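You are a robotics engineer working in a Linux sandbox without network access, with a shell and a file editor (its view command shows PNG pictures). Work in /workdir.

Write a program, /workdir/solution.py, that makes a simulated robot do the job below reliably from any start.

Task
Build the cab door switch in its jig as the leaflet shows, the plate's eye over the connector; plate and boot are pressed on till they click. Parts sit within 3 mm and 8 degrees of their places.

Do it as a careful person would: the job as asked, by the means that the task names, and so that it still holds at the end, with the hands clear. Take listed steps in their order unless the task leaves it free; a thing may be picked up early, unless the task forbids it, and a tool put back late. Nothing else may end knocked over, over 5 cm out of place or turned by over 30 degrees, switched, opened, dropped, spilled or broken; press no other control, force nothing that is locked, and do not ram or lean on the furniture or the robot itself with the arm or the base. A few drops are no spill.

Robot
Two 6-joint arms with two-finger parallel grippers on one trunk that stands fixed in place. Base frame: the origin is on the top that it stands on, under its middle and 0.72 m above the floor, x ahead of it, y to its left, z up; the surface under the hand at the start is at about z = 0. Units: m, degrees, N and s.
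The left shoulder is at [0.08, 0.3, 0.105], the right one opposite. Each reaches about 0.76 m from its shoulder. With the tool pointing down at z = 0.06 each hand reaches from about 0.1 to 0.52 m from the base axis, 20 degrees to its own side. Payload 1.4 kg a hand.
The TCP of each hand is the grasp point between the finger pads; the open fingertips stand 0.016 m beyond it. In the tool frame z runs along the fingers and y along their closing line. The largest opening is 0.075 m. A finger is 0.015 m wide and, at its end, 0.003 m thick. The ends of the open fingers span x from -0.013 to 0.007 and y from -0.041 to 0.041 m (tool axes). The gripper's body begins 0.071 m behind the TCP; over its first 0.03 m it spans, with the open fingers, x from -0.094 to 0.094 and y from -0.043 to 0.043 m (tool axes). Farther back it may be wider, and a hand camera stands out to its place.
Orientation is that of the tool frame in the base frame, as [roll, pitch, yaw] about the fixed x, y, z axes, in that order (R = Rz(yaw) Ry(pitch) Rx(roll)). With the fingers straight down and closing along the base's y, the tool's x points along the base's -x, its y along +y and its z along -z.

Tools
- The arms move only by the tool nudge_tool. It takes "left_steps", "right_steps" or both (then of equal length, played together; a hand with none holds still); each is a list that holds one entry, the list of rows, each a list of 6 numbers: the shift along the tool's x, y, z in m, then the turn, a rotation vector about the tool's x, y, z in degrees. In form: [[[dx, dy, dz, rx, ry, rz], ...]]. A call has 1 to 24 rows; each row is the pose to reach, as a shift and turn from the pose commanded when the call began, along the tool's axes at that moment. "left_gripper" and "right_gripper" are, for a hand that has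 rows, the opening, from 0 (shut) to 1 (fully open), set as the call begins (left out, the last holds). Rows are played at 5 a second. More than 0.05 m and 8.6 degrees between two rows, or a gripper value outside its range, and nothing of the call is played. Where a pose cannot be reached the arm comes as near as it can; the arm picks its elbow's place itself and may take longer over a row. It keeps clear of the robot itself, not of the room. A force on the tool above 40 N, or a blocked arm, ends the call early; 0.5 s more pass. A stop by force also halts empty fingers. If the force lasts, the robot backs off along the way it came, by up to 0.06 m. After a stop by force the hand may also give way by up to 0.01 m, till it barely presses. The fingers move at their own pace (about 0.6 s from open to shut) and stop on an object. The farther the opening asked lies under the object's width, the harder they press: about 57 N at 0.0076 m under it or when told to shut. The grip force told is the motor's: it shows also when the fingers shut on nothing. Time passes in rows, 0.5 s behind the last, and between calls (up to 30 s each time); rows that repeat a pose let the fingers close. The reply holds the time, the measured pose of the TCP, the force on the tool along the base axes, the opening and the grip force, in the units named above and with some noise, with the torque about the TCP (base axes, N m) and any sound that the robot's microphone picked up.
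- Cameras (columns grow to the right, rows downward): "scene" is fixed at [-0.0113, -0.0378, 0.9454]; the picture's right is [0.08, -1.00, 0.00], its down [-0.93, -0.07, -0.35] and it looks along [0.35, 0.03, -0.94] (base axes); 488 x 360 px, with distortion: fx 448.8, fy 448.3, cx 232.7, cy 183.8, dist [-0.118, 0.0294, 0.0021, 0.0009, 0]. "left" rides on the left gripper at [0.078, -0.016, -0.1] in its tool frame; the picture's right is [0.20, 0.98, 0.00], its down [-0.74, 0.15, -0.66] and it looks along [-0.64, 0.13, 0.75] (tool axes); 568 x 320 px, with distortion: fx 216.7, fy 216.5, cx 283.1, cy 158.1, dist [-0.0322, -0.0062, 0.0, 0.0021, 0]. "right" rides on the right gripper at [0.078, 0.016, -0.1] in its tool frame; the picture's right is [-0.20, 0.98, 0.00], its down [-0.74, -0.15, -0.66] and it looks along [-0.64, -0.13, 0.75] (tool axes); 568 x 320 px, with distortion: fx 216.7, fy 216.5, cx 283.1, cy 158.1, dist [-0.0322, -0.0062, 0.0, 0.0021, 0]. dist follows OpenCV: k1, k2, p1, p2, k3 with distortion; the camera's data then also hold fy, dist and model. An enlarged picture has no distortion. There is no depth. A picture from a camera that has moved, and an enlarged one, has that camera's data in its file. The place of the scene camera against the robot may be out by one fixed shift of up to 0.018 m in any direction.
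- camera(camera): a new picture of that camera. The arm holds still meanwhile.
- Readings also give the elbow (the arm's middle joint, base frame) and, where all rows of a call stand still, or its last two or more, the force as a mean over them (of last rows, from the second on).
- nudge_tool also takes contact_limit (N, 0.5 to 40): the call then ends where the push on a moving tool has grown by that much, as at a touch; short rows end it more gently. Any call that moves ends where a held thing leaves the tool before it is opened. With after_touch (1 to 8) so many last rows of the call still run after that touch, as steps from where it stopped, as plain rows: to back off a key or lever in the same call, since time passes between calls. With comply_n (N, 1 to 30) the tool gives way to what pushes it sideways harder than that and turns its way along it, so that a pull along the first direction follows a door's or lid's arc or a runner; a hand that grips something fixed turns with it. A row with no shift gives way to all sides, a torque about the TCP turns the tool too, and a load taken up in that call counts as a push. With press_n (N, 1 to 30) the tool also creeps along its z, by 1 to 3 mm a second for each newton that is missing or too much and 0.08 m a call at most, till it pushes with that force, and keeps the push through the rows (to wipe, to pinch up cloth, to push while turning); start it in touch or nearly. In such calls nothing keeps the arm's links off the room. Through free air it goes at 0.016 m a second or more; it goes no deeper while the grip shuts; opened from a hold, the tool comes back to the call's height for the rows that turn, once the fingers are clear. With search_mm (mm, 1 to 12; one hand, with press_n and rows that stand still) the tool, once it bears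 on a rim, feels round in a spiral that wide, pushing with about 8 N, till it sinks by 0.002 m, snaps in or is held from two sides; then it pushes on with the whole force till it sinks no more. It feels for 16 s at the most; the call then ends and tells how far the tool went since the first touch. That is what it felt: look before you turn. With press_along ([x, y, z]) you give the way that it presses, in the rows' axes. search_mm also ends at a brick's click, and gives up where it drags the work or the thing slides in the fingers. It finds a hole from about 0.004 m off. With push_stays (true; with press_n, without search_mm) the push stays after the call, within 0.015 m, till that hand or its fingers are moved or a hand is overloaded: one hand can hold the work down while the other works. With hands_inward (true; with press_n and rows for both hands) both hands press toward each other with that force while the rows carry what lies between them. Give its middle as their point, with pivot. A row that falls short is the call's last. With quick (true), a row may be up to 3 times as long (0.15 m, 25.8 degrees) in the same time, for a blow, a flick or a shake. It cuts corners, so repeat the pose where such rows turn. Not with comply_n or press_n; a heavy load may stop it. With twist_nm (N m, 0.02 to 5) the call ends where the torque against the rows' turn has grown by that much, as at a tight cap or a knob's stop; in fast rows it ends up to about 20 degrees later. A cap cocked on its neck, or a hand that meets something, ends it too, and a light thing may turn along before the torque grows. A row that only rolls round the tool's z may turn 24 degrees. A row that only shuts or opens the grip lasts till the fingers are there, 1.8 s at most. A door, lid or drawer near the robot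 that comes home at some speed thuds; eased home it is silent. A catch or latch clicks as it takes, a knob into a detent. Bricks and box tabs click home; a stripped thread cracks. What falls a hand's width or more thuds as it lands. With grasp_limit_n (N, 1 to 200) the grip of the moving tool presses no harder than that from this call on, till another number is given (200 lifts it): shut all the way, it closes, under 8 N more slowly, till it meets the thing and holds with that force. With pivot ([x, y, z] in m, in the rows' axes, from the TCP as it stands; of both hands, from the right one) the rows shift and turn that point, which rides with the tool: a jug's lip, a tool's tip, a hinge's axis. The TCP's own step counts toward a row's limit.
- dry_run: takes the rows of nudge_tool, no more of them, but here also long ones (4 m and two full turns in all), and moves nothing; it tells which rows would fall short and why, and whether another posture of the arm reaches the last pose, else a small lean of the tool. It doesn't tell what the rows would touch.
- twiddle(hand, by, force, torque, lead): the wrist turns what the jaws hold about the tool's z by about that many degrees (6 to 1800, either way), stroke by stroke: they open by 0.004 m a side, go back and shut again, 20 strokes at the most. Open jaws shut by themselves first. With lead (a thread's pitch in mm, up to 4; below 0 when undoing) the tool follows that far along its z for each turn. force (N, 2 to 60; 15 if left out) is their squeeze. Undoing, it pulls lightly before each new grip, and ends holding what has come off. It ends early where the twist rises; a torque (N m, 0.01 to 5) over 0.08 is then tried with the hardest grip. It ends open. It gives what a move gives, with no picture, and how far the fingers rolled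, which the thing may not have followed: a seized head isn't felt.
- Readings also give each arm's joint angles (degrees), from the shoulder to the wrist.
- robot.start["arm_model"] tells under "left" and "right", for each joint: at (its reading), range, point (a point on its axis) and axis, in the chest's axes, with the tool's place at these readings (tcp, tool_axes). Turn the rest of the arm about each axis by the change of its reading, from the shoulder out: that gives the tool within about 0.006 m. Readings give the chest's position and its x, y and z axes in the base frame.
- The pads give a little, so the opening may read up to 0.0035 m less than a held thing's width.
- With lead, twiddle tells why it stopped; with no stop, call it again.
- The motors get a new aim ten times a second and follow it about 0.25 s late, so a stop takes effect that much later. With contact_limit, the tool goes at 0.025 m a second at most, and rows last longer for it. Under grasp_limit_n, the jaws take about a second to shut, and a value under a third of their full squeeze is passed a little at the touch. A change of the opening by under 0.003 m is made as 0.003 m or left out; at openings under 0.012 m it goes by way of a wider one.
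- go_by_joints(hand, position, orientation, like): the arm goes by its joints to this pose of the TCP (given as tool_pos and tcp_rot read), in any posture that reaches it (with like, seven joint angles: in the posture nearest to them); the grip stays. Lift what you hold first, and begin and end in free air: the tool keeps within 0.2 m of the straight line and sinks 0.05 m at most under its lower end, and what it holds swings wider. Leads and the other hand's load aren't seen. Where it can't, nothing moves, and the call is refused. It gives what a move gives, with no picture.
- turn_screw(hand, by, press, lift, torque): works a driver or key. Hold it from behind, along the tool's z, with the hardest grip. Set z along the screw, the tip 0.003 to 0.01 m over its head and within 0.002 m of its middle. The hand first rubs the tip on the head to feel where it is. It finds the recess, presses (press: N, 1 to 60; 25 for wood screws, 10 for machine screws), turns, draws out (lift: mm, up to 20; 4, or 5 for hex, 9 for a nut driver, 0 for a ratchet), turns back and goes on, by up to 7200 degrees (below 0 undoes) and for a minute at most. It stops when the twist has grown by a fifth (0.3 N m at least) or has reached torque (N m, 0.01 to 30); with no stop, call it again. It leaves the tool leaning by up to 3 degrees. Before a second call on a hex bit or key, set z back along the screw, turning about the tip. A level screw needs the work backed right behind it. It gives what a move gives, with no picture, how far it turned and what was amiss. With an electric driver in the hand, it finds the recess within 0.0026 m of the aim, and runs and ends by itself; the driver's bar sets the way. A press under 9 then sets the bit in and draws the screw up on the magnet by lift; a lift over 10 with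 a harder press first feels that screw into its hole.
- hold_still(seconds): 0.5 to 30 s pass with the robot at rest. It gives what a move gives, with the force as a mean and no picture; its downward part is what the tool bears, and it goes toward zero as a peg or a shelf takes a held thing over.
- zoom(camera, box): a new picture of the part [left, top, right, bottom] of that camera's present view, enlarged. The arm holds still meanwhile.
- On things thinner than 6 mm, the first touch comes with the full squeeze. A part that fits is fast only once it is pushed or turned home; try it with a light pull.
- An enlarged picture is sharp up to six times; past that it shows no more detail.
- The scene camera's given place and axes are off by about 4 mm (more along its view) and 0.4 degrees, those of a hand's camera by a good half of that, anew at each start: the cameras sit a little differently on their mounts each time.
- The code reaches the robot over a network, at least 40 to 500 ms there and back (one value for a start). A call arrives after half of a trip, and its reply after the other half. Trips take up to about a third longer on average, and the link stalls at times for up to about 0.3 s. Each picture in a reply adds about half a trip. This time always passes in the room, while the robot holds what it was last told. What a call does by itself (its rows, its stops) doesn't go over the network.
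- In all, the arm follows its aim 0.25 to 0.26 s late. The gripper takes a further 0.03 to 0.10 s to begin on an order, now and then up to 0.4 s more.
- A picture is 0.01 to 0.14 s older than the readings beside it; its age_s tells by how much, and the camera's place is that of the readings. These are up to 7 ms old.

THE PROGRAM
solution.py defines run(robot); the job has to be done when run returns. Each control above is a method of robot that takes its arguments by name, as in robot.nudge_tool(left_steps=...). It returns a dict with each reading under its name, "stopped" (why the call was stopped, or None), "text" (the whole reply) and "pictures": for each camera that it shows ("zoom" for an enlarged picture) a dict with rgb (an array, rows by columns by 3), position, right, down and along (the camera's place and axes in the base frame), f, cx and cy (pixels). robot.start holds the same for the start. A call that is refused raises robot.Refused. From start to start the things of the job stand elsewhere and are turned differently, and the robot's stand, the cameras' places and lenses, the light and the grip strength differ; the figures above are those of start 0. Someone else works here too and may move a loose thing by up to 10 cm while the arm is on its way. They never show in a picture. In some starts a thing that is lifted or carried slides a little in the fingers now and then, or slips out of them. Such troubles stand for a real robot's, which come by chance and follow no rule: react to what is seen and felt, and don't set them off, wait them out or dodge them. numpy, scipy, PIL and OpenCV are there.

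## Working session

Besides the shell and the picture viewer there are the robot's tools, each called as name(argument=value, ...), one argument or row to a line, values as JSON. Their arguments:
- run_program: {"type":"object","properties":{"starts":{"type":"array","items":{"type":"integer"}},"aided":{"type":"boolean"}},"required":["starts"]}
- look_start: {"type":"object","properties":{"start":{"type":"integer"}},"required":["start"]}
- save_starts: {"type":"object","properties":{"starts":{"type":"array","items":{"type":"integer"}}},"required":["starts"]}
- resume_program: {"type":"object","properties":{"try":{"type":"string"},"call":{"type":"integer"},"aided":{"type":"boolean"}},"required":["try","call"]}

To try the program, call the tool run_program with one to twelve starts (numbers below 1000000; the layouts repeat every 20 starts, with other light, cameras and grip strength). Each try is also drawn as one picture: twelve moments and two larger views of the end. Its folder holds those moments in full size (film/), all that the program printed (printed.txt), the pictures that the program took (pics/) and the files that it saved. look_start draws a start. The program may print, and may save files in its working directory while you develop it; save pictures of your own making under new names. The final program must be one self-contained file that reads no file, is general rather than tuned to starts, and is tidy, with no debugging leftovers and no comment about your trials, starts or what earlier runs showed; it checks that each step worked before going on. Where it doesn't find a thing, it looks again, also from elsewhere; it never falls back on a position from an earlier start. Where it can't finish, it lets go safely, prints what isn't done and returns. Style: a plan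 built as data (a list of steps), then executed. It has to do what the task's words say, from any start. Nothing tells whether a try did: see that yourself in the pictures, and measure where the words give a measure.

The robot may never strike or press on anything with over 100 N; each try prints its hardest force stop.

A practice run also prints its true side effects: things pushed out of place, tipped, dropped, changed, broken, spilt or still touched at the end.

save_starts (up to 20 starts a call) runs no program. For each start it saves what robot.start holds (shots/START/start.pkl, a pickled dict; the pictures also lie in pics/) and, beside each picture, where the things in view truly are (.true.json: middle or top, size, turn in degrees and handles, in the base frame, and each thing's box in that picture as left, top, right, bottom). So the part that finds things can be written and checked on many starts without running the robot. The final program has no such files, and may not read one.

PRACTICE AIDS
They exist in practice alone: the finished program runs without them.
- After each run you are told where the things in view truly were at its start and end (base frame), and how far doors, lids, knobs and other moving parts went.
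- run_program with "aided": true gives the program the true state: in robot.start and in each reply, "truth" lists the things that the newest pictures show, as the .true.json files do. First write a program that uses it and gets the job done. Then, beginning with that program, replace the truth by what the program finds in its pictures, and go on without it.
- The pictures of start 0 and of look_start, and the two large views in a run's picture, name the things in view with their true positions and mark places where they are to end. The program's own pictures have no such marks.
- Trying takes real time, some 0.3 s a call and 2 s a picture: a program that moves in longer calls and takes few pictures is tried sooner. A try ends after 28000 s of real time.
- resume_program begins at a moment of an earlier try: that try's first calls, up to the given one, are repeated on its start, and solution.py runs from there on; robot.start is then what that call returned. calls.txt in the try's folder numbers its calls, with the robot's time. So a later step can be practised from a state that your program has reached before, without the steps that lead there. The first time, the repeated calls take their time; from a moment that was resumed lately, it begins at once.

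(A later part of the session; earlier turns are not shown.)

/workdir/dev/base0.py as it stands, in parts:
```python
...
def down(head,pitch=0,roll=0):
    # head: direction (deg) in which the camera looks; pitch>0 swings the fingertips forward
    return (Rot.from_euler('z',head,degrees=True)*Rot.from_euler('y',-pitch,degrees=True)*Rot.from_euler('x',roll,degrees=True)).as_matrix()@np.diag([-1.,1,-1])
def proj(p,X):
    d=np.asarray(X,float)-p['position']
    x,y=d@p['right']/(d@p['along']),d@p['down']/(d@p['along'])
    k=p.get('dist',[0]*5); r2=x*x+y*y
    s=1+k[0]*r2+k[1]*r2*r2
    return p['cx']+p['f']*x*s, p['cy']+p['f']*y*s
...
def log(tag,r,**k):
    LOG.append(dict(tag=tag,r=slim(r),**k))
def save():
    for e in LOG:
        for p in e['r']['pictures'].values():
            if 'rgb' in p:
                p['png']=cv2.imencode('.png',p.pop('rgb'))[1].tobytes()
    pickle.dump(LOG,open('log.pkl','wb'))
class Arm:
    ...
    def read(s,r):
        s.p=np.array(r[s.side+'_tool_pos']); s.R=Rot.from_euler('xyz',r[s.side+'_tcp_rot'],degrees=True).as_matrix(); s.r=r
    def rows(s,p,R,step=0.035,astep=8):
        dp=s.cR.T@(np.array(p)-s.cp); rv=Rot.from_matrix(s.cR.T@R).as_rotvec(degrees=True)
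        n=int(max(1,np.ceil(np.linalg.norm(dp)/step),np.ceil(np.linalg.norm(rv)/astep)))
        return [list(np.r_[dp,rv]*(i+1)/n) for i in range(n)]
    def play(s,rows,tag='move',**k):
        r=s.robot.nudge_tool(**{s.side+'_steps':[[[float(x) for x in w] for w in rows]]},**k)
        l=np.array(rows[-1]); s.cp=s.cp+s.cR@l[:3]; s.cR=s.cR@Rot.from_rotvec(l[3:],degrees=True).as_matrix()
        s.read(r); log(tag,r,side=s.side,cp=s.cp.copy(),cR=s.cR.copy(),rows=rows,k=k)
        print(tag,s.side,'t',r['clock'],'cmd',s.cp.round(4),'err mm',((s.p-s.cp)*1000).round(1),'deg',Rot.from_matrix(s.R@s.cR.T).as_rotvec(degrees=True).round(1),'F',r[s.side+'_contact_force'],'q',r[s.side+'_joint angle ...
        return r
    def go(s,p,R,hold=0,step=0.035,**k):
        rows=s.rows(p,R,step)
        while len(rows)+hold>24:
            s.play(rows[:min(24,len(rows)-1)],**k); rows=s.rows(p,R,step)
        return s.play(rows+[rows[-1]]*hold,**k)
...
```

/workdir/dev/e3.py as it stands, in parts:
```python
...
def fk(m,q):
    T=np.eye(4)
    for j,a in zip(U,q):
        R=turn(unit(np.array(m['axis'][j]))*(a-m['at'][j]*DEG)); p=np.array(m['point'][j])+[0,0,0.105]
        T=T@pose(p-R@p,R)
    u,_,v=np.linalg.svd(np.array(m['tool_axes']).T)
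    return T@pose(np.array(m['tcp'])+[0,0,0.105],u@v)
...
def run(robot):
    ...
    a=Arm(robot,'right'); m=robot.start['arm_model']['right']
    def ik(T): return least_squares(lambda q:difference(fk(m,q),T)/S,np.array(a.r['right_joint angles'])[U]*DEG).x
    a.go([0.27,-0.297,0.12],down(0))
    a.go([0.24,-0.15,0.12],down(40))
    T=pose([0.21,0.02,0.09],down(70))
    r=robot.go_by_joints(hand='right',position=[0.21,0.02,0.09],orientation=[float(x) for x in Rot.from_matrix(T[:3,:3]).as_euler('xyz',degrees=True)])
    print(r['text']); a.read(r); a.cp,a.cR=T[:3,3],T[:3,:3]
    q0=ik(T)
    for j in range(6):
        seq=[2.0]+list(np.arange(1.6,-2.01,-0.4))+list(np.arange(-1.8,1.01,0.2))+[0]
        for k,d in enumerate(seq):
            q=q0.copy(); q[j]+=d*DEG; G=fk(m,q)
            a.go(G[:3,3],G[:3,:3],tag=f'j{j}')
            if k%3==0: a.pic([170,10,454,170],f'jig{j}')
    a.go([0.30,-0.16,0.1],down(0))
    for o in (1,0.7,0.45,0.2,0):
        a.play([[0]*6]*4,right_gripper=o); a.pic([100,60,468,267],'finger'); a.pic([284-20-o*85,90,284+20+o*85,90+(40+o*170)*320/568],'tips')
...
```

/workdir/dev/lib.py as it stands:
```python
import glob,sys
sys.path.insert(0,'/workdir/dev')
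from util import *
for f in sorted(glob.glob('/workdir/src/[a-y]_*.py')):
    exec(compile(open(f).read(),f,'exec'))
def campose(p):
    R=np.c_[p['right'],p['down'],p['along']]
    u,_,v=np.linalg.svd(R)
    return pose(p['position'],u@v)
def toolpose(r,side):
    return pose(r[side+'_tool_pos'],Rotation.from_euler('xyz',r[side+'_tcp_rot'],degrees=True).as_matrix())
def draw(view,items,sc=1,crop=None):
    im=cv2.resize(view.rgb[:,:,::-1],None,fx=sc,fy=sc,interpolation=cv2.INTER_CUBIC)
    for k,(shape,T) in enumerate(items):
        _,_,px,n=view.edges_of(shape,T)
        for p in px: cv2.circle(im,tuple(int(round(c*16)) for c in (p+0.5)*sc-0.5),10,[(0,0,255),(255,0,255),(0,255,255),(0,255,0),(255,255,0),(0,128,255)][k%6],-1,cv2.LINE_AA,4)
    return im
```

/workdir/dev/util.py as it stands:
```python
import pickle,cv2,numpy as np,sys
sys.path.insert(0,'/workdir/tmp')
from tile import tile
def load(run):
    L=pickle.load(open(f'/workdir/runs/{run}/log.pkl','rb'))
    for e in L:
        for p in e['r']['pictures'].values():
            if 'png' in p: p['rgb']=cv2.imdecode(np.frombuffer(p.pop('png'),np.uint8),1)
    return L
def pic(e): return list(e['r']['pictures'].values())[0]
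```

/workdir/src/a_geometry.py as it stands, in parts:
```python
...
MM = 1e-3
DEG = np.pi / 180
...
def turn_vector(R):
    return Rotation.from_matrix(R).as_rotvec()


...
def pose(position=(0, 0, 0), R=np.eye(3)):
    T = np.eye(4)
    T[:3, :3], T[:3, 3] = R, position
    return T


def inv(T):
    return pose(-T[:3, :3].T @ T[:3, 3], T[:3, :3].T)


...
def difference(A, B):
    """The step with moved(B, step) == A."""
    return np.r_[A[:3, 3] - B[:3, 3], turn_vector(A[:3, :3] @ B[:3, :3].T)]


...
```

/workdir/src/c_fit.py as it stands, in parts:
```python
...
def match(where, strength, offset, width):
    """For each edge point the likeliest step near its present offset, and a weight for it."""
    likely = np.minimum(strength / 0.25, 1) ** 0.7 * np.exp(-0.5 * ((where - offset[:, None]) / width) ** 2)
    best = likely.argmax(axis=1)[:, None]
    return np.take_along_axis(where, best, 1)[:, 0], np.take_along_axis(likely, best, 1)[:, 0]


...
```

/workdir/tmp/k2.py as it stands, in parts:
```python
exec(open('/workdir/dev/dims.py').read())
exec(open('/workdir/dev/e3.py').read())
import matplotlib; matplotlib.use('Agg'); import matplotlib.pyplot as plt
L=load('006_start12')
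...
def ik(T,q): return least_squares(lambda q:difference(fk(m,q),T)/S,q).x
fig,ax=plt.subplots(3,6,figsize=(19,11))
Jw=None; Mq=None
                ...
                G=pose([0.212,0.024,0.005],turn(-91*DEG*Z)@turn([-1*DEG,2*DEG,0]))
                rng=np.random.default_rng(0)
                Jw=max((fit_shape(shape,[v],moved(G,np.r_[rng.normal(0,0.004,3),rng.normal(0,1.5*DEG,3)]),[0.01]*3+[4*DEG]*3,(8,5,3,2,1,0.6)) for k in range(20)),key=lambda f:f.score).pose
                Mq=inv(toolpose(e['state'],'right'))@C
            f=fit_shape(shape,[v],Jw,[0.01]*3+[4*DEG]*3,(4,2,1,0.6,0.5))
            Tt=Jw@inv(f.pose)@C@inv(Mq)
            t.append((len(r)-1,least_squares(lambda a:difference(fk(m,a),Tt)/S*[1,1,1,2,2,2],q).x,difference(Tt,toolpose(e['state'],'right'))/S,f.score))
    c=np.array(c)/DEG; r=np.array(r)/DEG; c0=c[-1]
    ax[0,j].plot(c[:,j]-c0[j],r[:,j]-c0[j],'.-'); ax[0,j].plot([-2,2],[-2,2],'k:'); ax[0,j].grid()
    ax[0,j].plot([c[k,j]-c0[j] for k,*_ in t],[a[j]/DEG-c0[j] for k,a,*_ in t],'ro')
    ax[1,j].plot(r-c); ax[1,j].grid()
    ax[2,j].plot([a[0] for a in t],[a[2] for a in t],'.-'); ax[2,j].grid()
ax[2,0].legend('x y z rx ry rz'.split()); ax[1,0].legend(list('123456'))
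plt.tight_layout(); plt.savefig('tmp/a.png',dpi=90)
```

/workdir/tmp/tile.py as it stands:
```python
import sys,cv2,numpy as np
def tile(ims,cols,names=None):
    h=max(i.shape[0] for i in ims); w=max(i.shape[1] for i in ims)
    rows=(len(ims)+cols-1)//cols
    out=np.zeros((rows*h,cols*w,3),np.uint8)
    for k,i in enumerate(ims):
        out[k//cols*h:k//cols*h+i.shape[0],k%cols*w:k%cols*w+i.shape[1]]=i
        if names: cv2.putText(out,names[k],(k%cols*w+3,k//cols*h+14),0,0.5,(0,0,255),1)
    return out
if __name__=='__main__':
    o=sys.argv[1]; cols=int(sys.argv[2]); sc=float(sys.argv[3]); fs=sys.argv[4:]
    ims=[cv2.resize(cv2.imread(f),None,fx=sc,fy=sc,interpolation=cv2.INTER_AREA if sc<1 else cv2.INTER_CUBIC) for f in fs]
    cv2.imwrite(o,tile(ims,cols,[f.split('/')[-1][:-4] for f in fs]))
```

View /workdir/tmp/a.png

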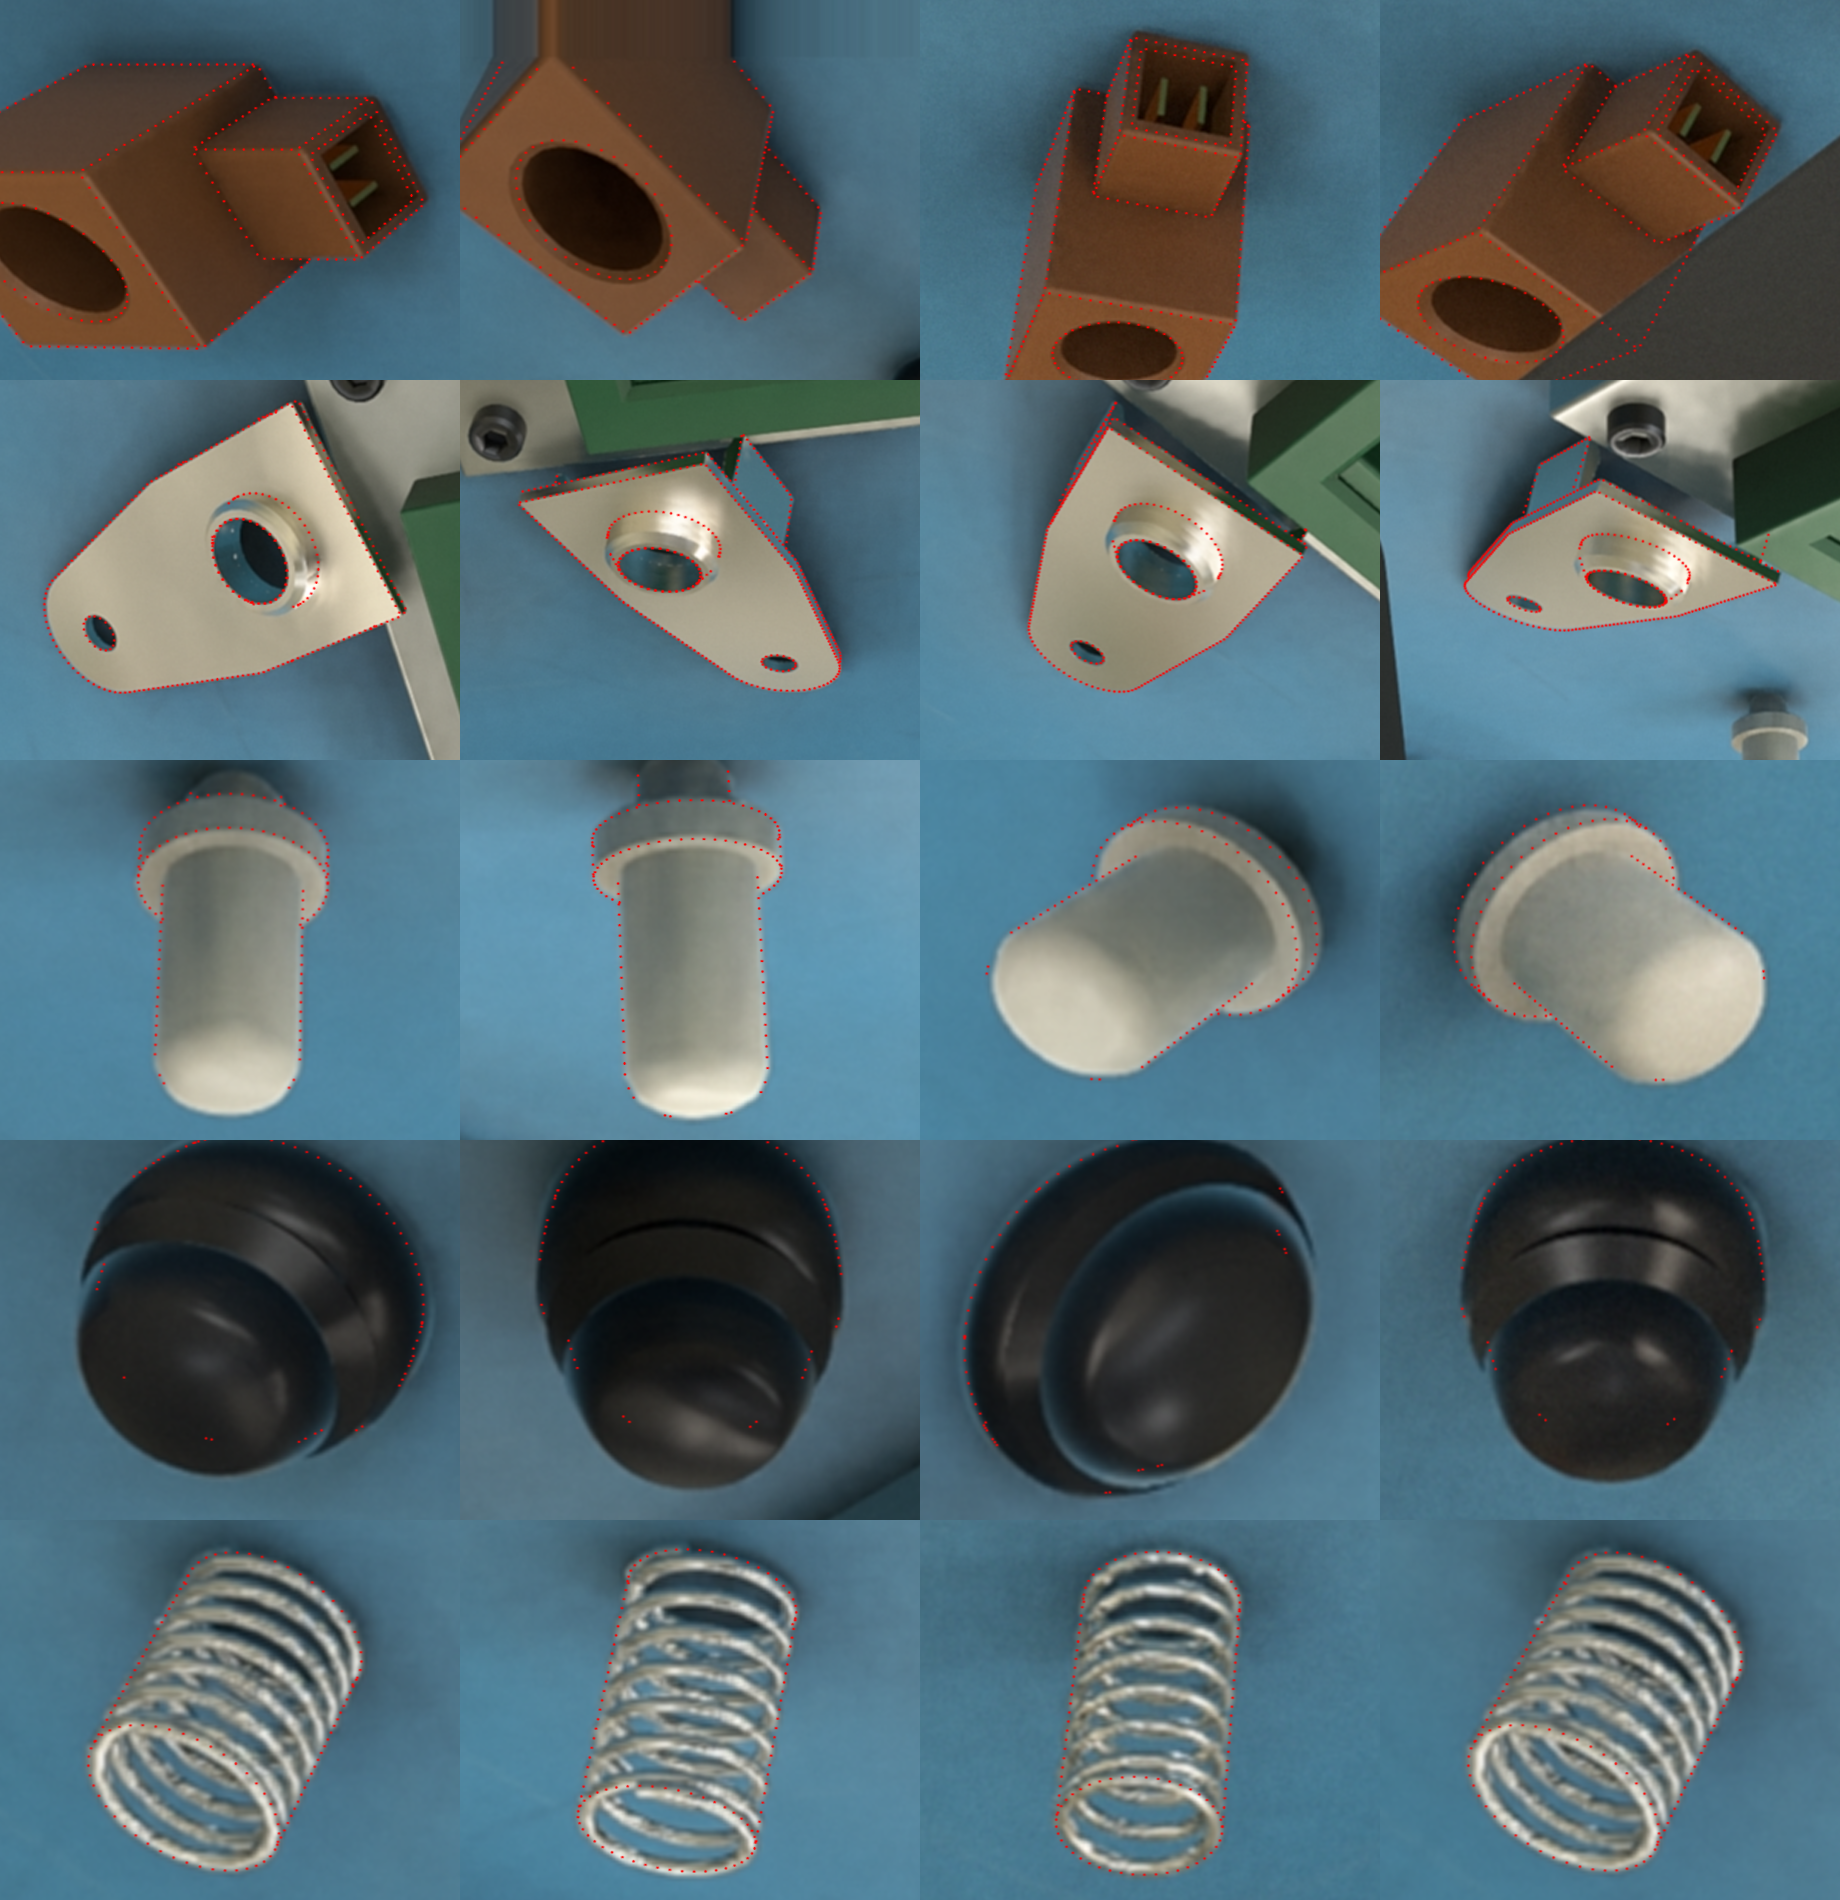

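```bash
cd /workdir; python3 - <<'E'
s=open('tmp/k2.py').read()
s=s.replace("import matplotlib; matplotlib.use('Agg'); import matplotlib.pyplot as plt","np.set_printoptions(suppress=True,linewidth=250,precision=2)").replace("fig,ax=plt.subplots(3,6,figsize=(19,11))","")
s=s[:s.index("    ax[0,j]")]+"""    print('J',j,'lag',(r-c)[:,j]); print('   others first/last',(r-c)[0],(r-c)[-1])
    print('   true-read',np.array([(a[1]/DEG-r[a[0]])[j] for a in t]))
    print('   pose diff std',np.std([a[2] for a in t],axis=0),'mean',np.mean([a[2] for a in t],axis=0))
"""
open('tmp/k2.py','w').write(s)
E
python3 tmp/k2.py
```

```text
J 0 lag [-0.31 -0.09  0.09  0.13  0.09  0.08  0.07  0.14  0.09  0.14  0.1  -0.1  -0.16 -0.21 -0.39 -0.29 -0.4  -0.4  -0.32 -0.39 -0.43 -0.46 -0.48 -0.32 -0.37 -0.23  0.17]
   others first/last [-0.31 -0.62  0.39 -0.36 -0.15 -0.11] [ 0.17 -0.07  0.22 -0.14 -0.1  -0.23]
   true-read [ 0.01  0.13  0.09  0.2   0.06 -0.08 -0.15 -0.19 -0.22]
   pose diff std [0.67 0.52 0.12 0.07 0.13 0.13] mean [-0.25  0.3   0.08 -0.06  0.26  0.16]
J 1 lag [-0.8  -0.33  0.06  0.46  0.81  0.81  0.58  1.03  0.8   0.84  0.89  0.58  0.34  0.19 -0.09 -0.26 -0.43 -0.62 -0.79 -0.54 -0.7  -0.85 -0.55 -0.66 -0.79 -0.64  0.2 ]
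   others first/last [-0.06 -0.8   0.56 -0.25 -0.07 -0.26] [-0.1   0.2   0.26 -0.15 -0.08 -0.1 ]
   true-read [0.38 0.3  0.27 0.31 0.37 0.37 0.3  0.37 0.2 ]
   pose diff std [0.3  0.54 0.32 0.09 0.06 0.06] mean [-0.68  0.64  0.06 -0.07  0.43  0.24]
J 2 lag [ 0.14  0.55  0.9   0.84  1.18  0.75  0.74  1.16  0.24  0.58  0.65  0.49  0.17  0.1  -0.16  0.44  0.44  0.11 -0.09 -0.01 -0.29  0.14  0.28  0.08 -0.02  0.19  0.51]
   others first/last [-0.1   0.24  0.14 -0.26 -0.13 -0.2 ] [-0.14  0.16  0.51 -0.05 -0.15 -0.24]
   true-read [-0.89 -0.71 -0.42 -0.22  0.03 -0.14 -0.15 -0.49 -0.57]
   pose diff std [0.34 0.39 0.15 0.12 0.11 0.07] mean [-0.67  0.76 -0.04 -0.03  0.4   0.25]
J 3 lag [-0.49 -0.07  0.06  0.4   0.08  0.34  0.05  0.11  0.08  0.29  0.36  0.09 -0.19 -0.4  -0.02 -0.3  -0.58  0.05 -0.12 -0.3  -0.42 -0.19 -0.39 -0.49 -0.63 -0.17  0.49]
   others first/last [-0.04  0.07  0.64 -0.49 -0.12 -0.24] [ 0.02  0.01  0.32  0.49 -0.14  0.02]
   true-read [0.51 0.48 0.45 0.05 0.07 0.08 0.2  0.27 0.29]
   pose diff std [0.23 0.46 0.11 0.09 0.07 0.03] mean [-0.03  0.5  -0.18 -0.03  0.39  0.15]
J 4 lag [-0.66 -0.18 -0.06  0.12  0.05  0.24  0.13  0.23 -0.07  0.13  0.23 -0.07 -0.28 -0.48 -0.28 -0.58 -0.48 -0.67 -0.68 -0.67 -0.67 -0.68 -0.78 -0.6  -0.6  -0.8  -0.21]
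   others first/last [-0.1  -0.02  0.4   0.01 -0.66  0.  ] [ 0.03 -0.   -0.42  0.34 -0.21  0.03]
   true-read [-0.45 -0.31 -0.26 -0.33 -0.3  -0.31 -0.44 -0.45 -0.46]
   pose diff std [0.54 0.38 0.13 0.07 0.05 0.07] mean [-0.37  0.51 -0.06 -0.06  0.43  0.2 ]
J 5 lag [-0.13  0.28  0.36  0.55  0.5   0.51  0.35  0.55  0.57  0.6   0.38  0.18 -0.02  0.17  0.04 -0.17 -0.   -0.2  -0.01 -0.08 -0.22 -0.08  0.12 -0.17 -0.02  0.01  0.4 ]
   others first/last [ 0.17 -0.02 -0.2   0.22 -0.1  -0.13] [ 0.1  -0.05 -0.21  0.37 -0.19  0.4 ]
   true-read [-0.28 -0.28 -0.26 -0.11 -0.23 -0.27 -0.35 -0.32 -0.35]
   pose diff std [0.18 0.26 0.18 0.06 0.08 0.05] mean [ 0.24  0.12  0.05 -0.04  0.41  0.11]
```

```bash
cd /workdir; python3 - <<'E'
s=open('dev/e3.py').read()
s=s[:s.index("    for j in range(6):")]+'''
    rng=np.random.default_rng(0)
    def path(qs,tag):
        A=pose(a.cp,a.cR); rows=[]
        for q in qs:
            D=inv(A)@fk(m,q); rows.append(list(np.r_[D[:3,3],turn_vector(D[:3,:3])/DEG]))
        a.play(rows,tag=tag)
    V={'step':[-2,-2,0,0],'ramp3':[-2,-2,-1.33,-0.67,0,0],'ease':[-2,-2,-1.2,-0.6,-0.3,-0.1,0],'slow':[-2,-2,-1.6,-1.2,-0.9,-0.6,-0.4,-0.2,0],'ramp3r':[2,2,1.33,0.67,0,0],'easer':[2,2,1.2,0.6,0.3,0.1,0],
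       'dither':[1.5,-1.5,1.3,-1.3,1.1,-1.1,0.9,-0.9,0.7,-0.7,0.5,-0.5,0.3,-0.3,0],'short':[-1.5,-1.5,-0.6,0]}
    w=np.array([0.6,1.2,1,0.8,0.8,0.8])
    for n,v in V.items():
        for k in range(9):
            q=q0+rng.uniform(-0.3,0.3,6)*DEG
            path([q+w*x*DEG for x in v],n)
    save()
'''
open('dev/e4.py','w').write(s)
E
cat src/a_geometry.py dev/base0.py dev/e4.py > solution.py
cat > tmp/v.py <<'E'
import sys; sys.path.insert(0,'dev')
from util import *
L=load('006_start12')
E=[(i,e) for i,e in enumerate(L) if e['tag'] in('finger','tips','other')]
print([(i,e['tag']) for i,e in E])
E=[E[k] for k in (0,4,8,1,5,9,10,11,12)]
cv2.imwrite('tmp/a.png',tile([pic(e)['rgb'][:,:,::-1] for i,e in E],3,[str(i) for i,e in E]))
E
python3 tmp/v.py
```

```text
[(221, 'finger'), (222, 'tips'), (224, 'finger'), (225, 'tips'), (227, 'finger'), (228, 'tips'), (230, 'finger'), (231, 'tips'), (233, 'finger'), (234, 'tips'), (239, 'other'), (241, 'other'), (245, 'finger'), (246, 'tips'), (248, 'finger'), (249, 'tips'), (251, 'finger'), (252, 'tips'), (254, 'finger'), (255, 'tips'), (257, 'finger'), (258, 'tips')]
```

run_program(
  starts=[32,52],
)

```text
start 32: the program crashed; ended at 124 s after 58 calls; force stops 0; side effects: none; picture: runs/007_start32/film.png
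truly, at the start (base frame, m): brown switch housing middle [0.197, -0.151, 0.018], turned 81.0 degrees; coil spring middle [0.3, -0.094, 0.013], turned -131.0 degrees; white plunger middle [0.309, 0.071, 0.015], turned 145.0 degrees; steel switch plate middle [0.282, -0.009, 0.009], turned 17.0 degrees; black rubber boot middle [0.208, -0.081, 0.011], turned 165.0 degrees; grey switch cover middle [0.301, 0.256, 0.008], turned -16.0 degrees; grey switch cover middle [0.292, 0.331, 0.008], turned 6.0 degrees; red thumb screw middle [0.318, 0.44, 0.024], turned -90.0 degrees; red thumb screw middle [0.318, 0.48, 0.024], turned -90.0 degrees; leaflet middle [0.487, 0.5, 0.133], turned -90.0 degrees; grey switch cover middle [0.191, 0.258, 0.008], turned 11.0 degrees; boot tip middle [0.178, 0.255, 0.018], slid to 0.0 (shut 0.0, open 0.004); screw holder middle [0.318, 0.5, 0.008], turned -90.0 degrees; grey switch cover middle [0.182, 0.323, 0.008], turned -10.0 degrees; small kit board middle [0.238, 0.145, 0.011], turned -90.0 degrees; red thumb screw middle [0.318, 0.52, 0.024], turned -90.0 degrees
truly, at the end (base frame, m): brown switch housing middle [0.197, -0.151, 0.018], turned 81.0 degrees; coil spring middle [0.3, -0.094, 0.013], turned -131.0 degrees; white plunger middle [0.309, 0.071, 0.015], turned 145.0 degrees; steel switch plate middle [0.282, -0.009, 0.009], turned 17.0 degrees; black rubber boot middle [0.208, -0.081, 0.011], turned 165.0 degrees; small kit board middle [0.238, 0.145, 0.011], turned -90.0 degrees; grey switch cover middle [0.301, 0.256, 0.008], turned -16.0 degrees; grey switch cover middle [0.292, 0.331, 0.008], turned 6.0 degrees; red thumb screw middle [0.318, 0.44, 0.024], turned -90.0 degrees; red thumb screw middle [0.318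, 0.48, 0.024], turned -90.0 degrees; leaflet middle [0.487, 0.5, 0.133], turned -90.0 degrees; grey switch cover middle [0.191, 0.258, 0.008], turned 11.0 degrees; boot tip middle [0.178, 0.255, 0.018], slid to 0.0 (shut 0.0, open 0.004); screw holder middle [0.318, 0.5, 0.008], turned -90.0 degrees; grey switch cover middle [0.182, 0.323, 0.008], turned -10.0 degrees; red thumb screw middle [0.318, 0.52, 0.024], turned -90.0 degrees
truly, parts that move: boot tip slides from 0 (shut) to 4 (open) mm: 0 at the start, 0 to 0 on the way, 0 at the end
.6, -0.7] q [65.8, 29.0, 0.0, 78.0, 74.5, 90.7, -4.3] None
ramp3r right t 102.5 cmd [0.2109 0.0206 0.09  ] err mm [-3.  -1.5 -5.6] deg [-1.3  0.1 -0.2] F [-0.7, 0.2, -0.4] q [65.8, 28.9, 0.0, 77.6, 74.5, 90.3, -4.2] None
easer right t 104.9 cmd [0.2096 0.0206 0.0897] err mm [-2.5 -2.4 -5.9] deg [-1.6  0.2 -0.1] F [0.5, 0.6, 0.2] q [66.0, 29.4, 0.0, 77.2, 75.1, 90.6, -3.9] None
easer right t 107.2 cmd [0.2077 0.0184 0.0894] err mm [-1.2 -1.2 -5.2] deg [-1.1  0.1  0.1] F [-0.7, 0.6, -0.4] q [65.9, 29.0, 0.0, 77.7, 74.9, 90.3, -4.2] None
easer right t 109.4 cmd [0.2076 0.0195 0.0894] err mm [-1.3 -2.5 -5.4] deg [-1.4  0.2 -0.3] F [-0.3, -1.1, -1.0] q [65.8, 29.0, 0.0, 77.7, 74.9, 90.2, -4.0] None
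easer right t 111.7 cmd [0.2103 0.0214 0.0915] err mm [-2.1 -2.  -6.8] deg [-1.3  0.3 -0.2] F [-1.0, -0.6, -0.5] q [65.8, 28.8, 0.0, 77.7, 74.2, 90.3, -4.2] None
easer right t 114.0 cmd [0.2104 0.0197 0.0907] err mm [-0.8  0.4 -4.4] deg [-0.6 -0.1 -0.3] F [0.6, 1.4, 0.3] q [65.7, 28.9, 0.0, 77.1, 74.6, 90.4, -3.9] None
easer right t 116.3 cmd [0.2089 0.0212 0.0908] err mm [-2.3 -1.9 -5.1] deg [-1.4  0.2 -0. ] F [-0.6, 0.3, -1.0] q [66.0, 29.1, 0.0, 77.1, 75.1, 90.4, -4.0] None
easer right t 118.6 cmd [0.209  0.0194 0.0877] err mm [-2.2 -2.2 -6.5] deg [-1.4  0.4 -0.1] F [0.5, -0.1, -1.0] q [65.7, 29.2, 0.0, 78.1, 74.5, 90.0, -4.3] None
easer right t 120.9 cmd [0.2099 0.0209 0.0899] err mm [-1.3 -2.2 -5.7] deg [-1.3  0.2 -0.1] F [0.5, 0.0, -1.2] q [65.8, 29.0, 0.0, 77.6, 74.5, 90.5, -4.4] None
easer right t 123.2 cmd [0.2118 0.019  0.0886] err mm [-3.1 -2.6 -7.3] deg [-1.6  0.2 -0.2] F [0.0, -0.1, -1.1] q [65.7, 29.3, 0.0, 77.9, 74.6, 90.7, -4.2] None
Traceback (most recent call last):
  File "solution.py", line 162, in run
    path([q+w*x*DEG for x in v],n)
    ~~~~^^^^^^^^^^^^^^^^^^^^^^^^^^
  File "solution.py", line 155, in path
    a.play(rows,tag=tag)
    ~~~~~~^^^^^^^^^^^^^^
  File "solution.py", line 115, in play
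    r=s.robot.nudge_tool(**{s.side+'_steps':[[[float(x) for x in w] for w in rows]]},**k)
Refused: row 2 steps farther than a row can; nothing moved

start 52: the program crashed; ended at 115 s after 58 calls; force stops 0; side effects: none; picture: runs/007_start52/film.png
truly, at the start (base frame, m): brown switch housing middle [0.197, -0.151, 0.018], turned 81.0 degrees; steel switch plate middle [0.282, -0.009, 0.009], turned 17.0 degrees; black rubber boot middle [0.208, -0.081, 0.011], turned 165.0 degrees; grey switch cover middle [0.301, 0.256, 0.008], turned -16.0 degrees; grey switch cover middle [0.292, 0.331, 0.008], turned 6.0 degrees; red thumb screw middle [0.318, 0.44, 0.024], turned -90.0 degrees; red thumb screw middle [0.318, 0.48, 0.024], turned -90.0 degrees; leaflet middle [0.487, 0.5, 0.133], turned -90.0 degrees; grey switch cover middle [0.191, 0.258, 0.008], turned 11.0 degrees; screw holder middle [0.318, 0.5, 0.008], turned -90.0 degrees; grey switch cover middle [0.182, 0.323, 0.008], turned -10.0 degrees; small kit board middle [0.238, 0.145, 0.011], turned -90.0 degrees; red thumb screw middle [0.318, 0.52, 0.024], turned -90.0 degrees; leaflet middle [0.482, -0.013, 0.133], turned -92.0 degrees; blue door switch middle [0.309, 0.691, 0.018], turned -90.0 degrees; blue door switch middle [0.265, 0.691, 0.018], turned -90.0 degrees
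truly, at the end (base frame, m): brown switch housing middle [0.197, -0.151, 0.018], turned 81.0 degrees; coil spring middle [0.3, -0.094, 0.013], turned -131.0 degrees; white plunger middle [0.309, 0.071, 0.015], turned 145.0 degrees; steel switch plate middle [0.282, -0.009, 0.009], turned 17.0 degrees; black rubber boot middle [0.208, -0.081, 0.011], turned 165.0 degrees; small kit board middle [0.238, 0.145, 0.011], turned -90.0 degrees; grey switch cover middle [0.301, 0.256, 0.008], turned -16.0 degrees; grey switch cover middle [0.292, 0.331, 0.008], turned 6.0 degrees; red thumb screw middle [0.318, 0.44, 0.024], turned -90.0 degrees; red thumb screw middle [0.318, 0.48, 0.024], turned -90.0 degrees; leaflet middle [0.487, 0.5, 0.133], turned -90.0 degrees; grey switch cover middle [0.191, 0.258, 0.008], turned 11.0 degrees; screw holder middle [0.318, 0.5, 0.008], turned -90.0 degrees; grey switch cover middle [0.182, 0.323, 0.008], turned -10.0 degrees; red thumb screw middle [0.318, 0.52, 0.024], turned -90.0 degrees; leaflet middle [0.482, -0.013, 0.133], turned -92.0 degrees
0.8, -0.1, -0.4] q [65.8, 29.1, 0.0, 78.1, 74.9, 90.7, -4.3] None
ramp3r right t 95.5 cmd [0.2109 0.0206 0.09  ] err mm [-1.8 -1.2 -4.5] deg [-1.   0.1  0.1] F [0.2, 1.5, -0.5] q [65.7, 28.8, 0.0, 77.5, 74.4, 90.3, -4.6] None
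easer right t 97.7 cmd [0.2096 0.0206 0.0897] err mm [-1.8 -1.8 -5. ] deg [-1.5  0.1 -0.2] F [0.1, -0.8, -0.6] q [65.9, 29.4, 0.0, 76.9, 75.2, 90.7, -3.8] None
easer right t 99.8 cmd [0.2077 0.0184 0.0894] err mm [-2.6 -1.7 -5.2] deg [-1.3  0.2 -0. ] F [0.1, 0.4, 0.2] q [66.1, 28.9, 0.0, 77.8, 75.0, 90.3, -4.0] None
easer right t 102.0 cmd [0.2076 0.0195 0.0894] err mm [-3.  -2.8 -5.2] deg [-1.4  0.5 -0.3] F [0.0, -0.9, -1.5] q [66.0, 28.9, 0.0, 77.8, 75.1, 90.0, -3.9] None
easer right t 104.1 cmd [0.2103 0.0214 0.0915] err mm [-1.6 -2.4 -6.2] deg [-1.3  0.1 -0.1] F [-0.1, 0.2, -0.4] q [65.7, 28.7, 0.0, 77.7, 74.3, 90.4, -4.3] None
easer right t 106.2 cmd [0.2104 0.0197 0.0907] err mm [-1.3 -1.6 -5.5] deg [-1.1 -0.  -0.1] F [-0.2, 1.1, -0.3] q [65.7, 28.9, 0.0, 77.4, 74.7, 90.5, -4.0] None
easer right t 108.3 cmd [0.2089 0.0212 0.0908] err mm [-2.4 -1.2 -7. ] deg [-1.3  0.3 -0.3] F [-0.1, 1.1, 0.1] q [66.0, 29.2, 0.0, 77.4, 74.6, 90.3, -3.8] None
easer right t 110.5 cmd [0.209  0.0194 0.0877] err mm [-1.2 -1.5 -5.8] deg [-1.2  0.2  0.2] F [-0.2, -0.3, -1.7] q [65.7, 29.2, 0.0, 77.8, 74.5, 90.1, -4.6] None
easer right t 112.6 cmd [0.2099 0.0209 0.0899] err mm [-0.9 -2.2 -5.5] deg [-1.2 -0.1 -0.2] F [1.1, 0.3, 0.1] q [65.8, 28.9, 0.0, 77.7, 74.3, 90.7, -4.3] None
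easer right t 114.7 cmd [0.2118 0.019  0.0886] err mm [-2.1 -0.7 -5.3] deg [-0.8 -0.  -0.4] F [0.1, 0.9, 0.5] q [65.6, 29.0, 0.0, 77.8, 74.2, 90.6, -4.1] None
Traceback (most recent call last):
  File "solution.py", line 162, in run
    path([q+w*x*DEG for x in v],n)
    ~~~~^^^^^^^^^^^^^^^^^^^^^^^^^^
  File "solution.py", line 155, in path
    a.play(rows,tag=tag)
    ~~~~~~^^^^^^^^^^^^^^
  File "solution.py", line 115, in play
    r=s.robot.nudge_tool(**{s.side+'_steps':[[[float(x) for x in w] for w in rows]]},**k)
Refused: row 2 steps farther than a row can; nothing moved
```

```bash
cd /workdir; cat > tmp/k3.py <<'E'
exec(open('/workdir/dev/dims.py').read())
exec(open('/workdir/dev/e3.py').read())
np.set_printoptions(suppress=True,linewidth=250,precision=2)
for run in sys.argv[1:]:
    L=load(run); m=L[0]['r']['arm_model']['right']
    def ik(T,q): return least_squares(lambda q:difference(fk(m,q),T)/S,q).x
    D={}
    for e in L[3:]:
        q0=np.array(e['r']['right_joint angles'])[U]*DEG
        T=toolpose(e['r'],'right'); C=pose(e['cp'],e['cR'])
        D.setdefault(e['tag'],[]).append(np.r_[(ik(T,q0)-ik(C,q0))/DEG,difference(T,C)[:3]/MM])
    for n,v in D.items(): print(f'{n:8}','mean',np.mean(v,0)[:6],'sd',np.std(v,0))
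E
python3 tmp/k3.py $(ls runs | tail -2)
```

```text
Traceback (most recent call last):
  File "/workdir/tmp/k3.py", line 5, in <module>
    L=load(run); m=L[0]['r']['arm_model']['right']
  File "/workdir/dev/util.py", line 5, in load
    L=pickle.load(open(f'/workdir/runs/{run}/log.pkl','rb'))
                  ~~~~^^^^^^^^^^^^^^^^^^^^^^^^^^^^^^^^^^^^^
FileNotFoundError: [Errno 2] No such file or directory: '/workdir/runs/007_start32/log.pkl'
```

View /workdir/tmp/a.png

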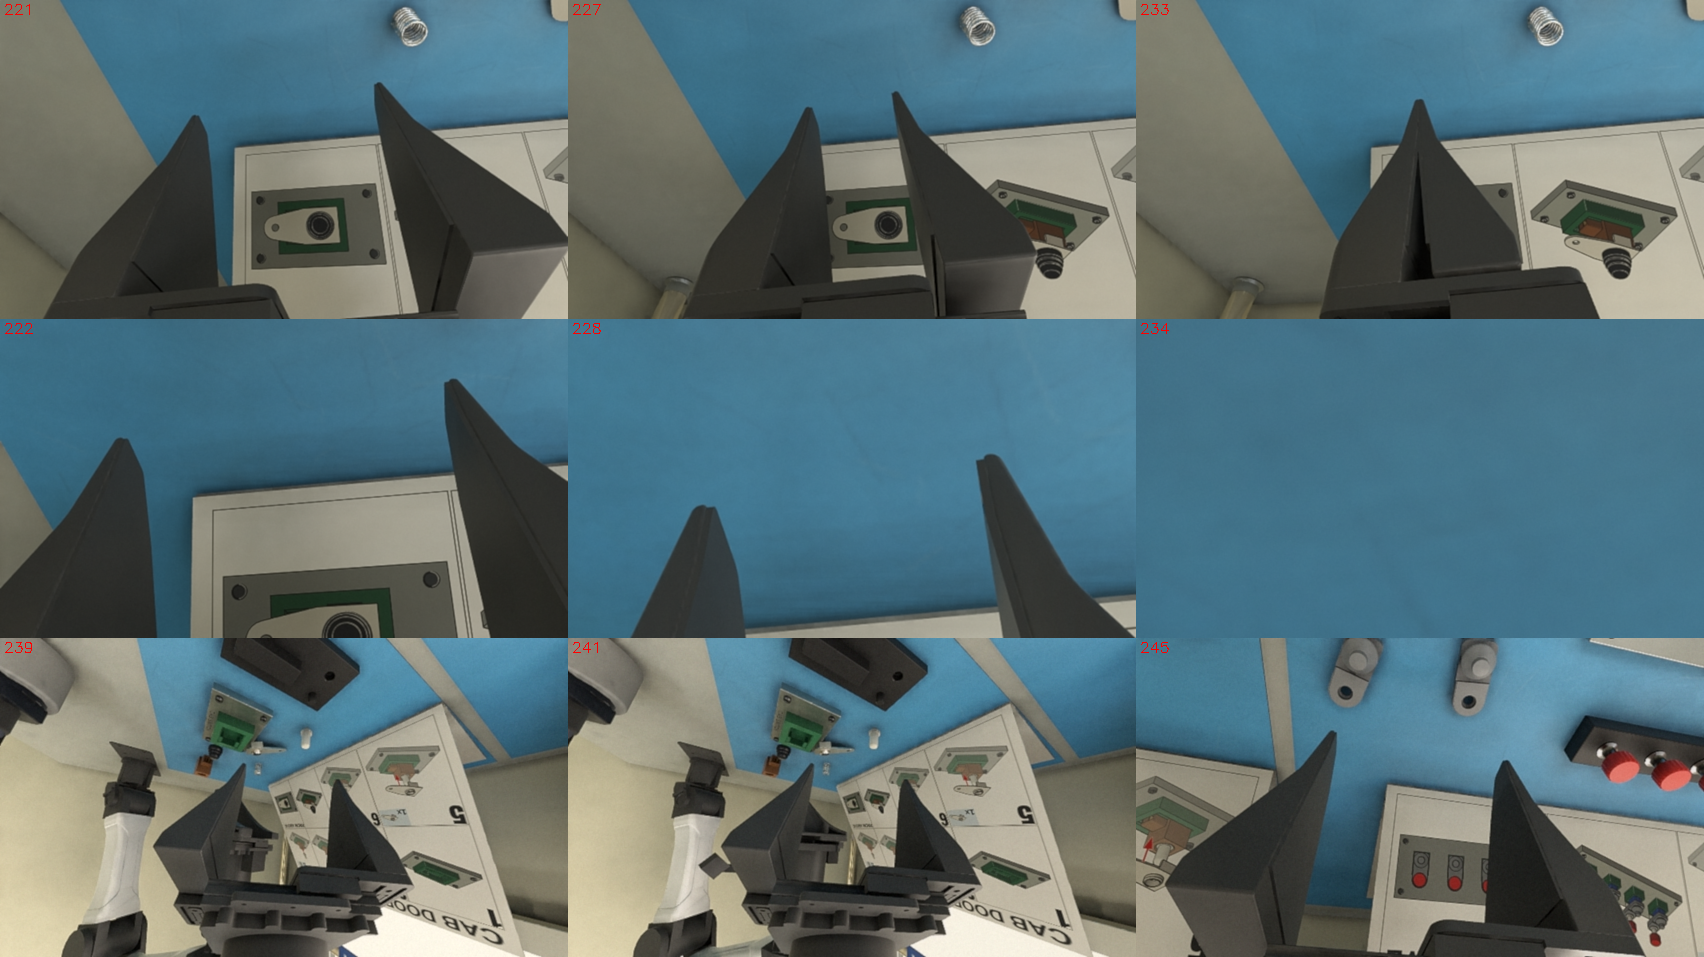

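```bash
cd /workdir; cat > tmp/k3.py <<'E'
exec(open('/workdir/dev/dims.py').read())
exec(open('/workdir/dev/e3.py').read())
import re
np.set_printoptions(suppress=True,linewidth=250,precision=2)
m=pickle.load(open('shots/12/start.pkl','rb'))['arm_model']['right']
q0=np.array([65.8,28.5,77.5,74.5,90.2,-4.2])*DEG
T0=fk(m,q0); Jc=np.array([difference(fk(m,q0+1e-5*e),T0)/1e-5 for e in np.eye(6)]).T
print('mm per deg\n',Jc[:3]*DEG/MM)
for run in sys.argv[1:]:
    D={}
    for l in open(f'runs/{run}/printed.txt'):
        g=re.match(r'(\w+) right t .*err mm \[(.*?)\] deg \[(.*?)\]',l)
        if g and g[1]!='move':
            e=np.array((g[2]+' '+g[3]).split(),float)
            D.setdefault(g[1],[]).append(np.r_[np.linalg.solve(Jc,e*S)/DEG,e[:3]])
    for n,v in D.items(): print(f'{n:8}','mean',np.mean(v,0)[:6],'sd',np.std(v,0))
E
python3 tmp/k3.py $(ls runs | tail -2)
```

```text
mm per deg
 [[-5.58 -0.13 -1.79 -1.72  2.65 -0.72]
 [ 2.58 -0.28 -3.98 -3.82 -1.19  0.26]
 [ 0.   -5.8  -3.6   0.8   0.07 -0.  ]]
step     mean [-0.05 -0.78 -0.15 -0.28 -0.14 -0.11] sd [0.13 0.26 0.4  0.21 0.08 0.16 1.05 0.89 0.93]
ramp3    mean [-0.11 -0.69 -0.1  -0.29 -0.3  -0.26] sd [0.07 0.09 0.17 0.11 0.11 0.09 0.55 0.63 0.63]
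ease     mean [-0.11 -0.59 -0.01 -0.18 -0.25 -0.16] sd [0.07 0.1  0.16 0.1  0.05 0.15 0.53 0.63 0.48]
slow     mean [-0.08 -0.63 -0.03 -0.23 -0.22 -0.15] sd [0.09 0.11 0.15 0.09 0.07 0.1  0.51 0.64 0.56]
ramp3r   mean [ 0.35  0.59  0.62 -0.03  0.39  0.41] sd [0.11 0.12 0.23 0.12 0.12 0.15 0.64 1.09 0.86]
easer    mean [0.27 0.75 0.43 0.09 0.36 0.41] sd [0.09 0.08 0.18 0.2  0.08 0.14 0.71 0.88 0.86]
step     mean [-0.2  -0.87  0.27 -0.42 -0.2  -0.2 ] sd [0.2  0.23 0.5  0.35 0.11 0.22 1.18 1.05 1.16]
ramp3    mean [-0.07 -0.61  0.02 -0.29 -0.28 -0.12] sd [0.1  0.31 0.38 0.3  0.1  0.14 0.62 0.89 0.81]
ease     mean [-0.1  -0.57 -0.21 -0.17 -0.3  -0.25] sd [0.11 0.13 0.31 0.23 0.06 0.11 0.66 0.44 0.73]
slow     mean [-0.05 -0.61  0.   -0.2  -0.24 -0.19] sd [0.12 0.17 0.27 0.25 0.09 0.16 0.68 0.48 0.67]
ramp3r   mean [0.27 0.62 0.59 0.11 0.34 0.37] sd [0.09 0.19 0.3  0.2  0.13 0.18 0.77 1.18 1.22]
easer    mean [0.28 0.69 0.47 0.03 0.37 0.44] sd [0.06 0.15 0.2  0.25 0.13 0.19 0.66 0.6  0.59]
```

```bash
cd /workdir; cat > dev/e5.py <<'E'
def zs(a,X,rad,tag):
    c=a.robot.start['pictures']['scene']; u,v=proj(c,X); d=(np.array(X)-c['position'])@c['along']
    h=rad/d*c['f']; w=h*488/360
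    u=np.clip(u,w,488-w); v=np.clip(v,h,360-h)
    return a.pic([u-w,v-h,u+w,v+h],tag,cam='scene')
def run(robot):
    log('start',robot.start)
    T={t['name']:np.array(t['centre']) for t in robot.start['truth']}
    b=Arm(robot,'left')
    b.go([0.3,0.297,0.13],down(0))
    for h in (-65,-20,25,115):
        b.go([0.25,0.3,0.12],down(h),left_gripper=0.5)
        zs(b,b.p+[0,0,0.04],0.075,'hand'); zs(b,b.p,0.03,'tip')
    b.go([0.3,0.297,0.13],down(0))
    b.go([0.25,0.42,0.13],down(30))
    b.go([0.2,0.5,0.13],down(50))
    for n in ('brown switch housing','coil spring','white plunger','steel switch plate','black rubber boot'):
        if n in T: zs(b,T[n],0.033,n)
    b.pic(tag='scene',cam='scene')
    save()
E
cat src/a_geometry.py dev/base0.py dev/e5.py > solution.py
```

```text
(no output)
```

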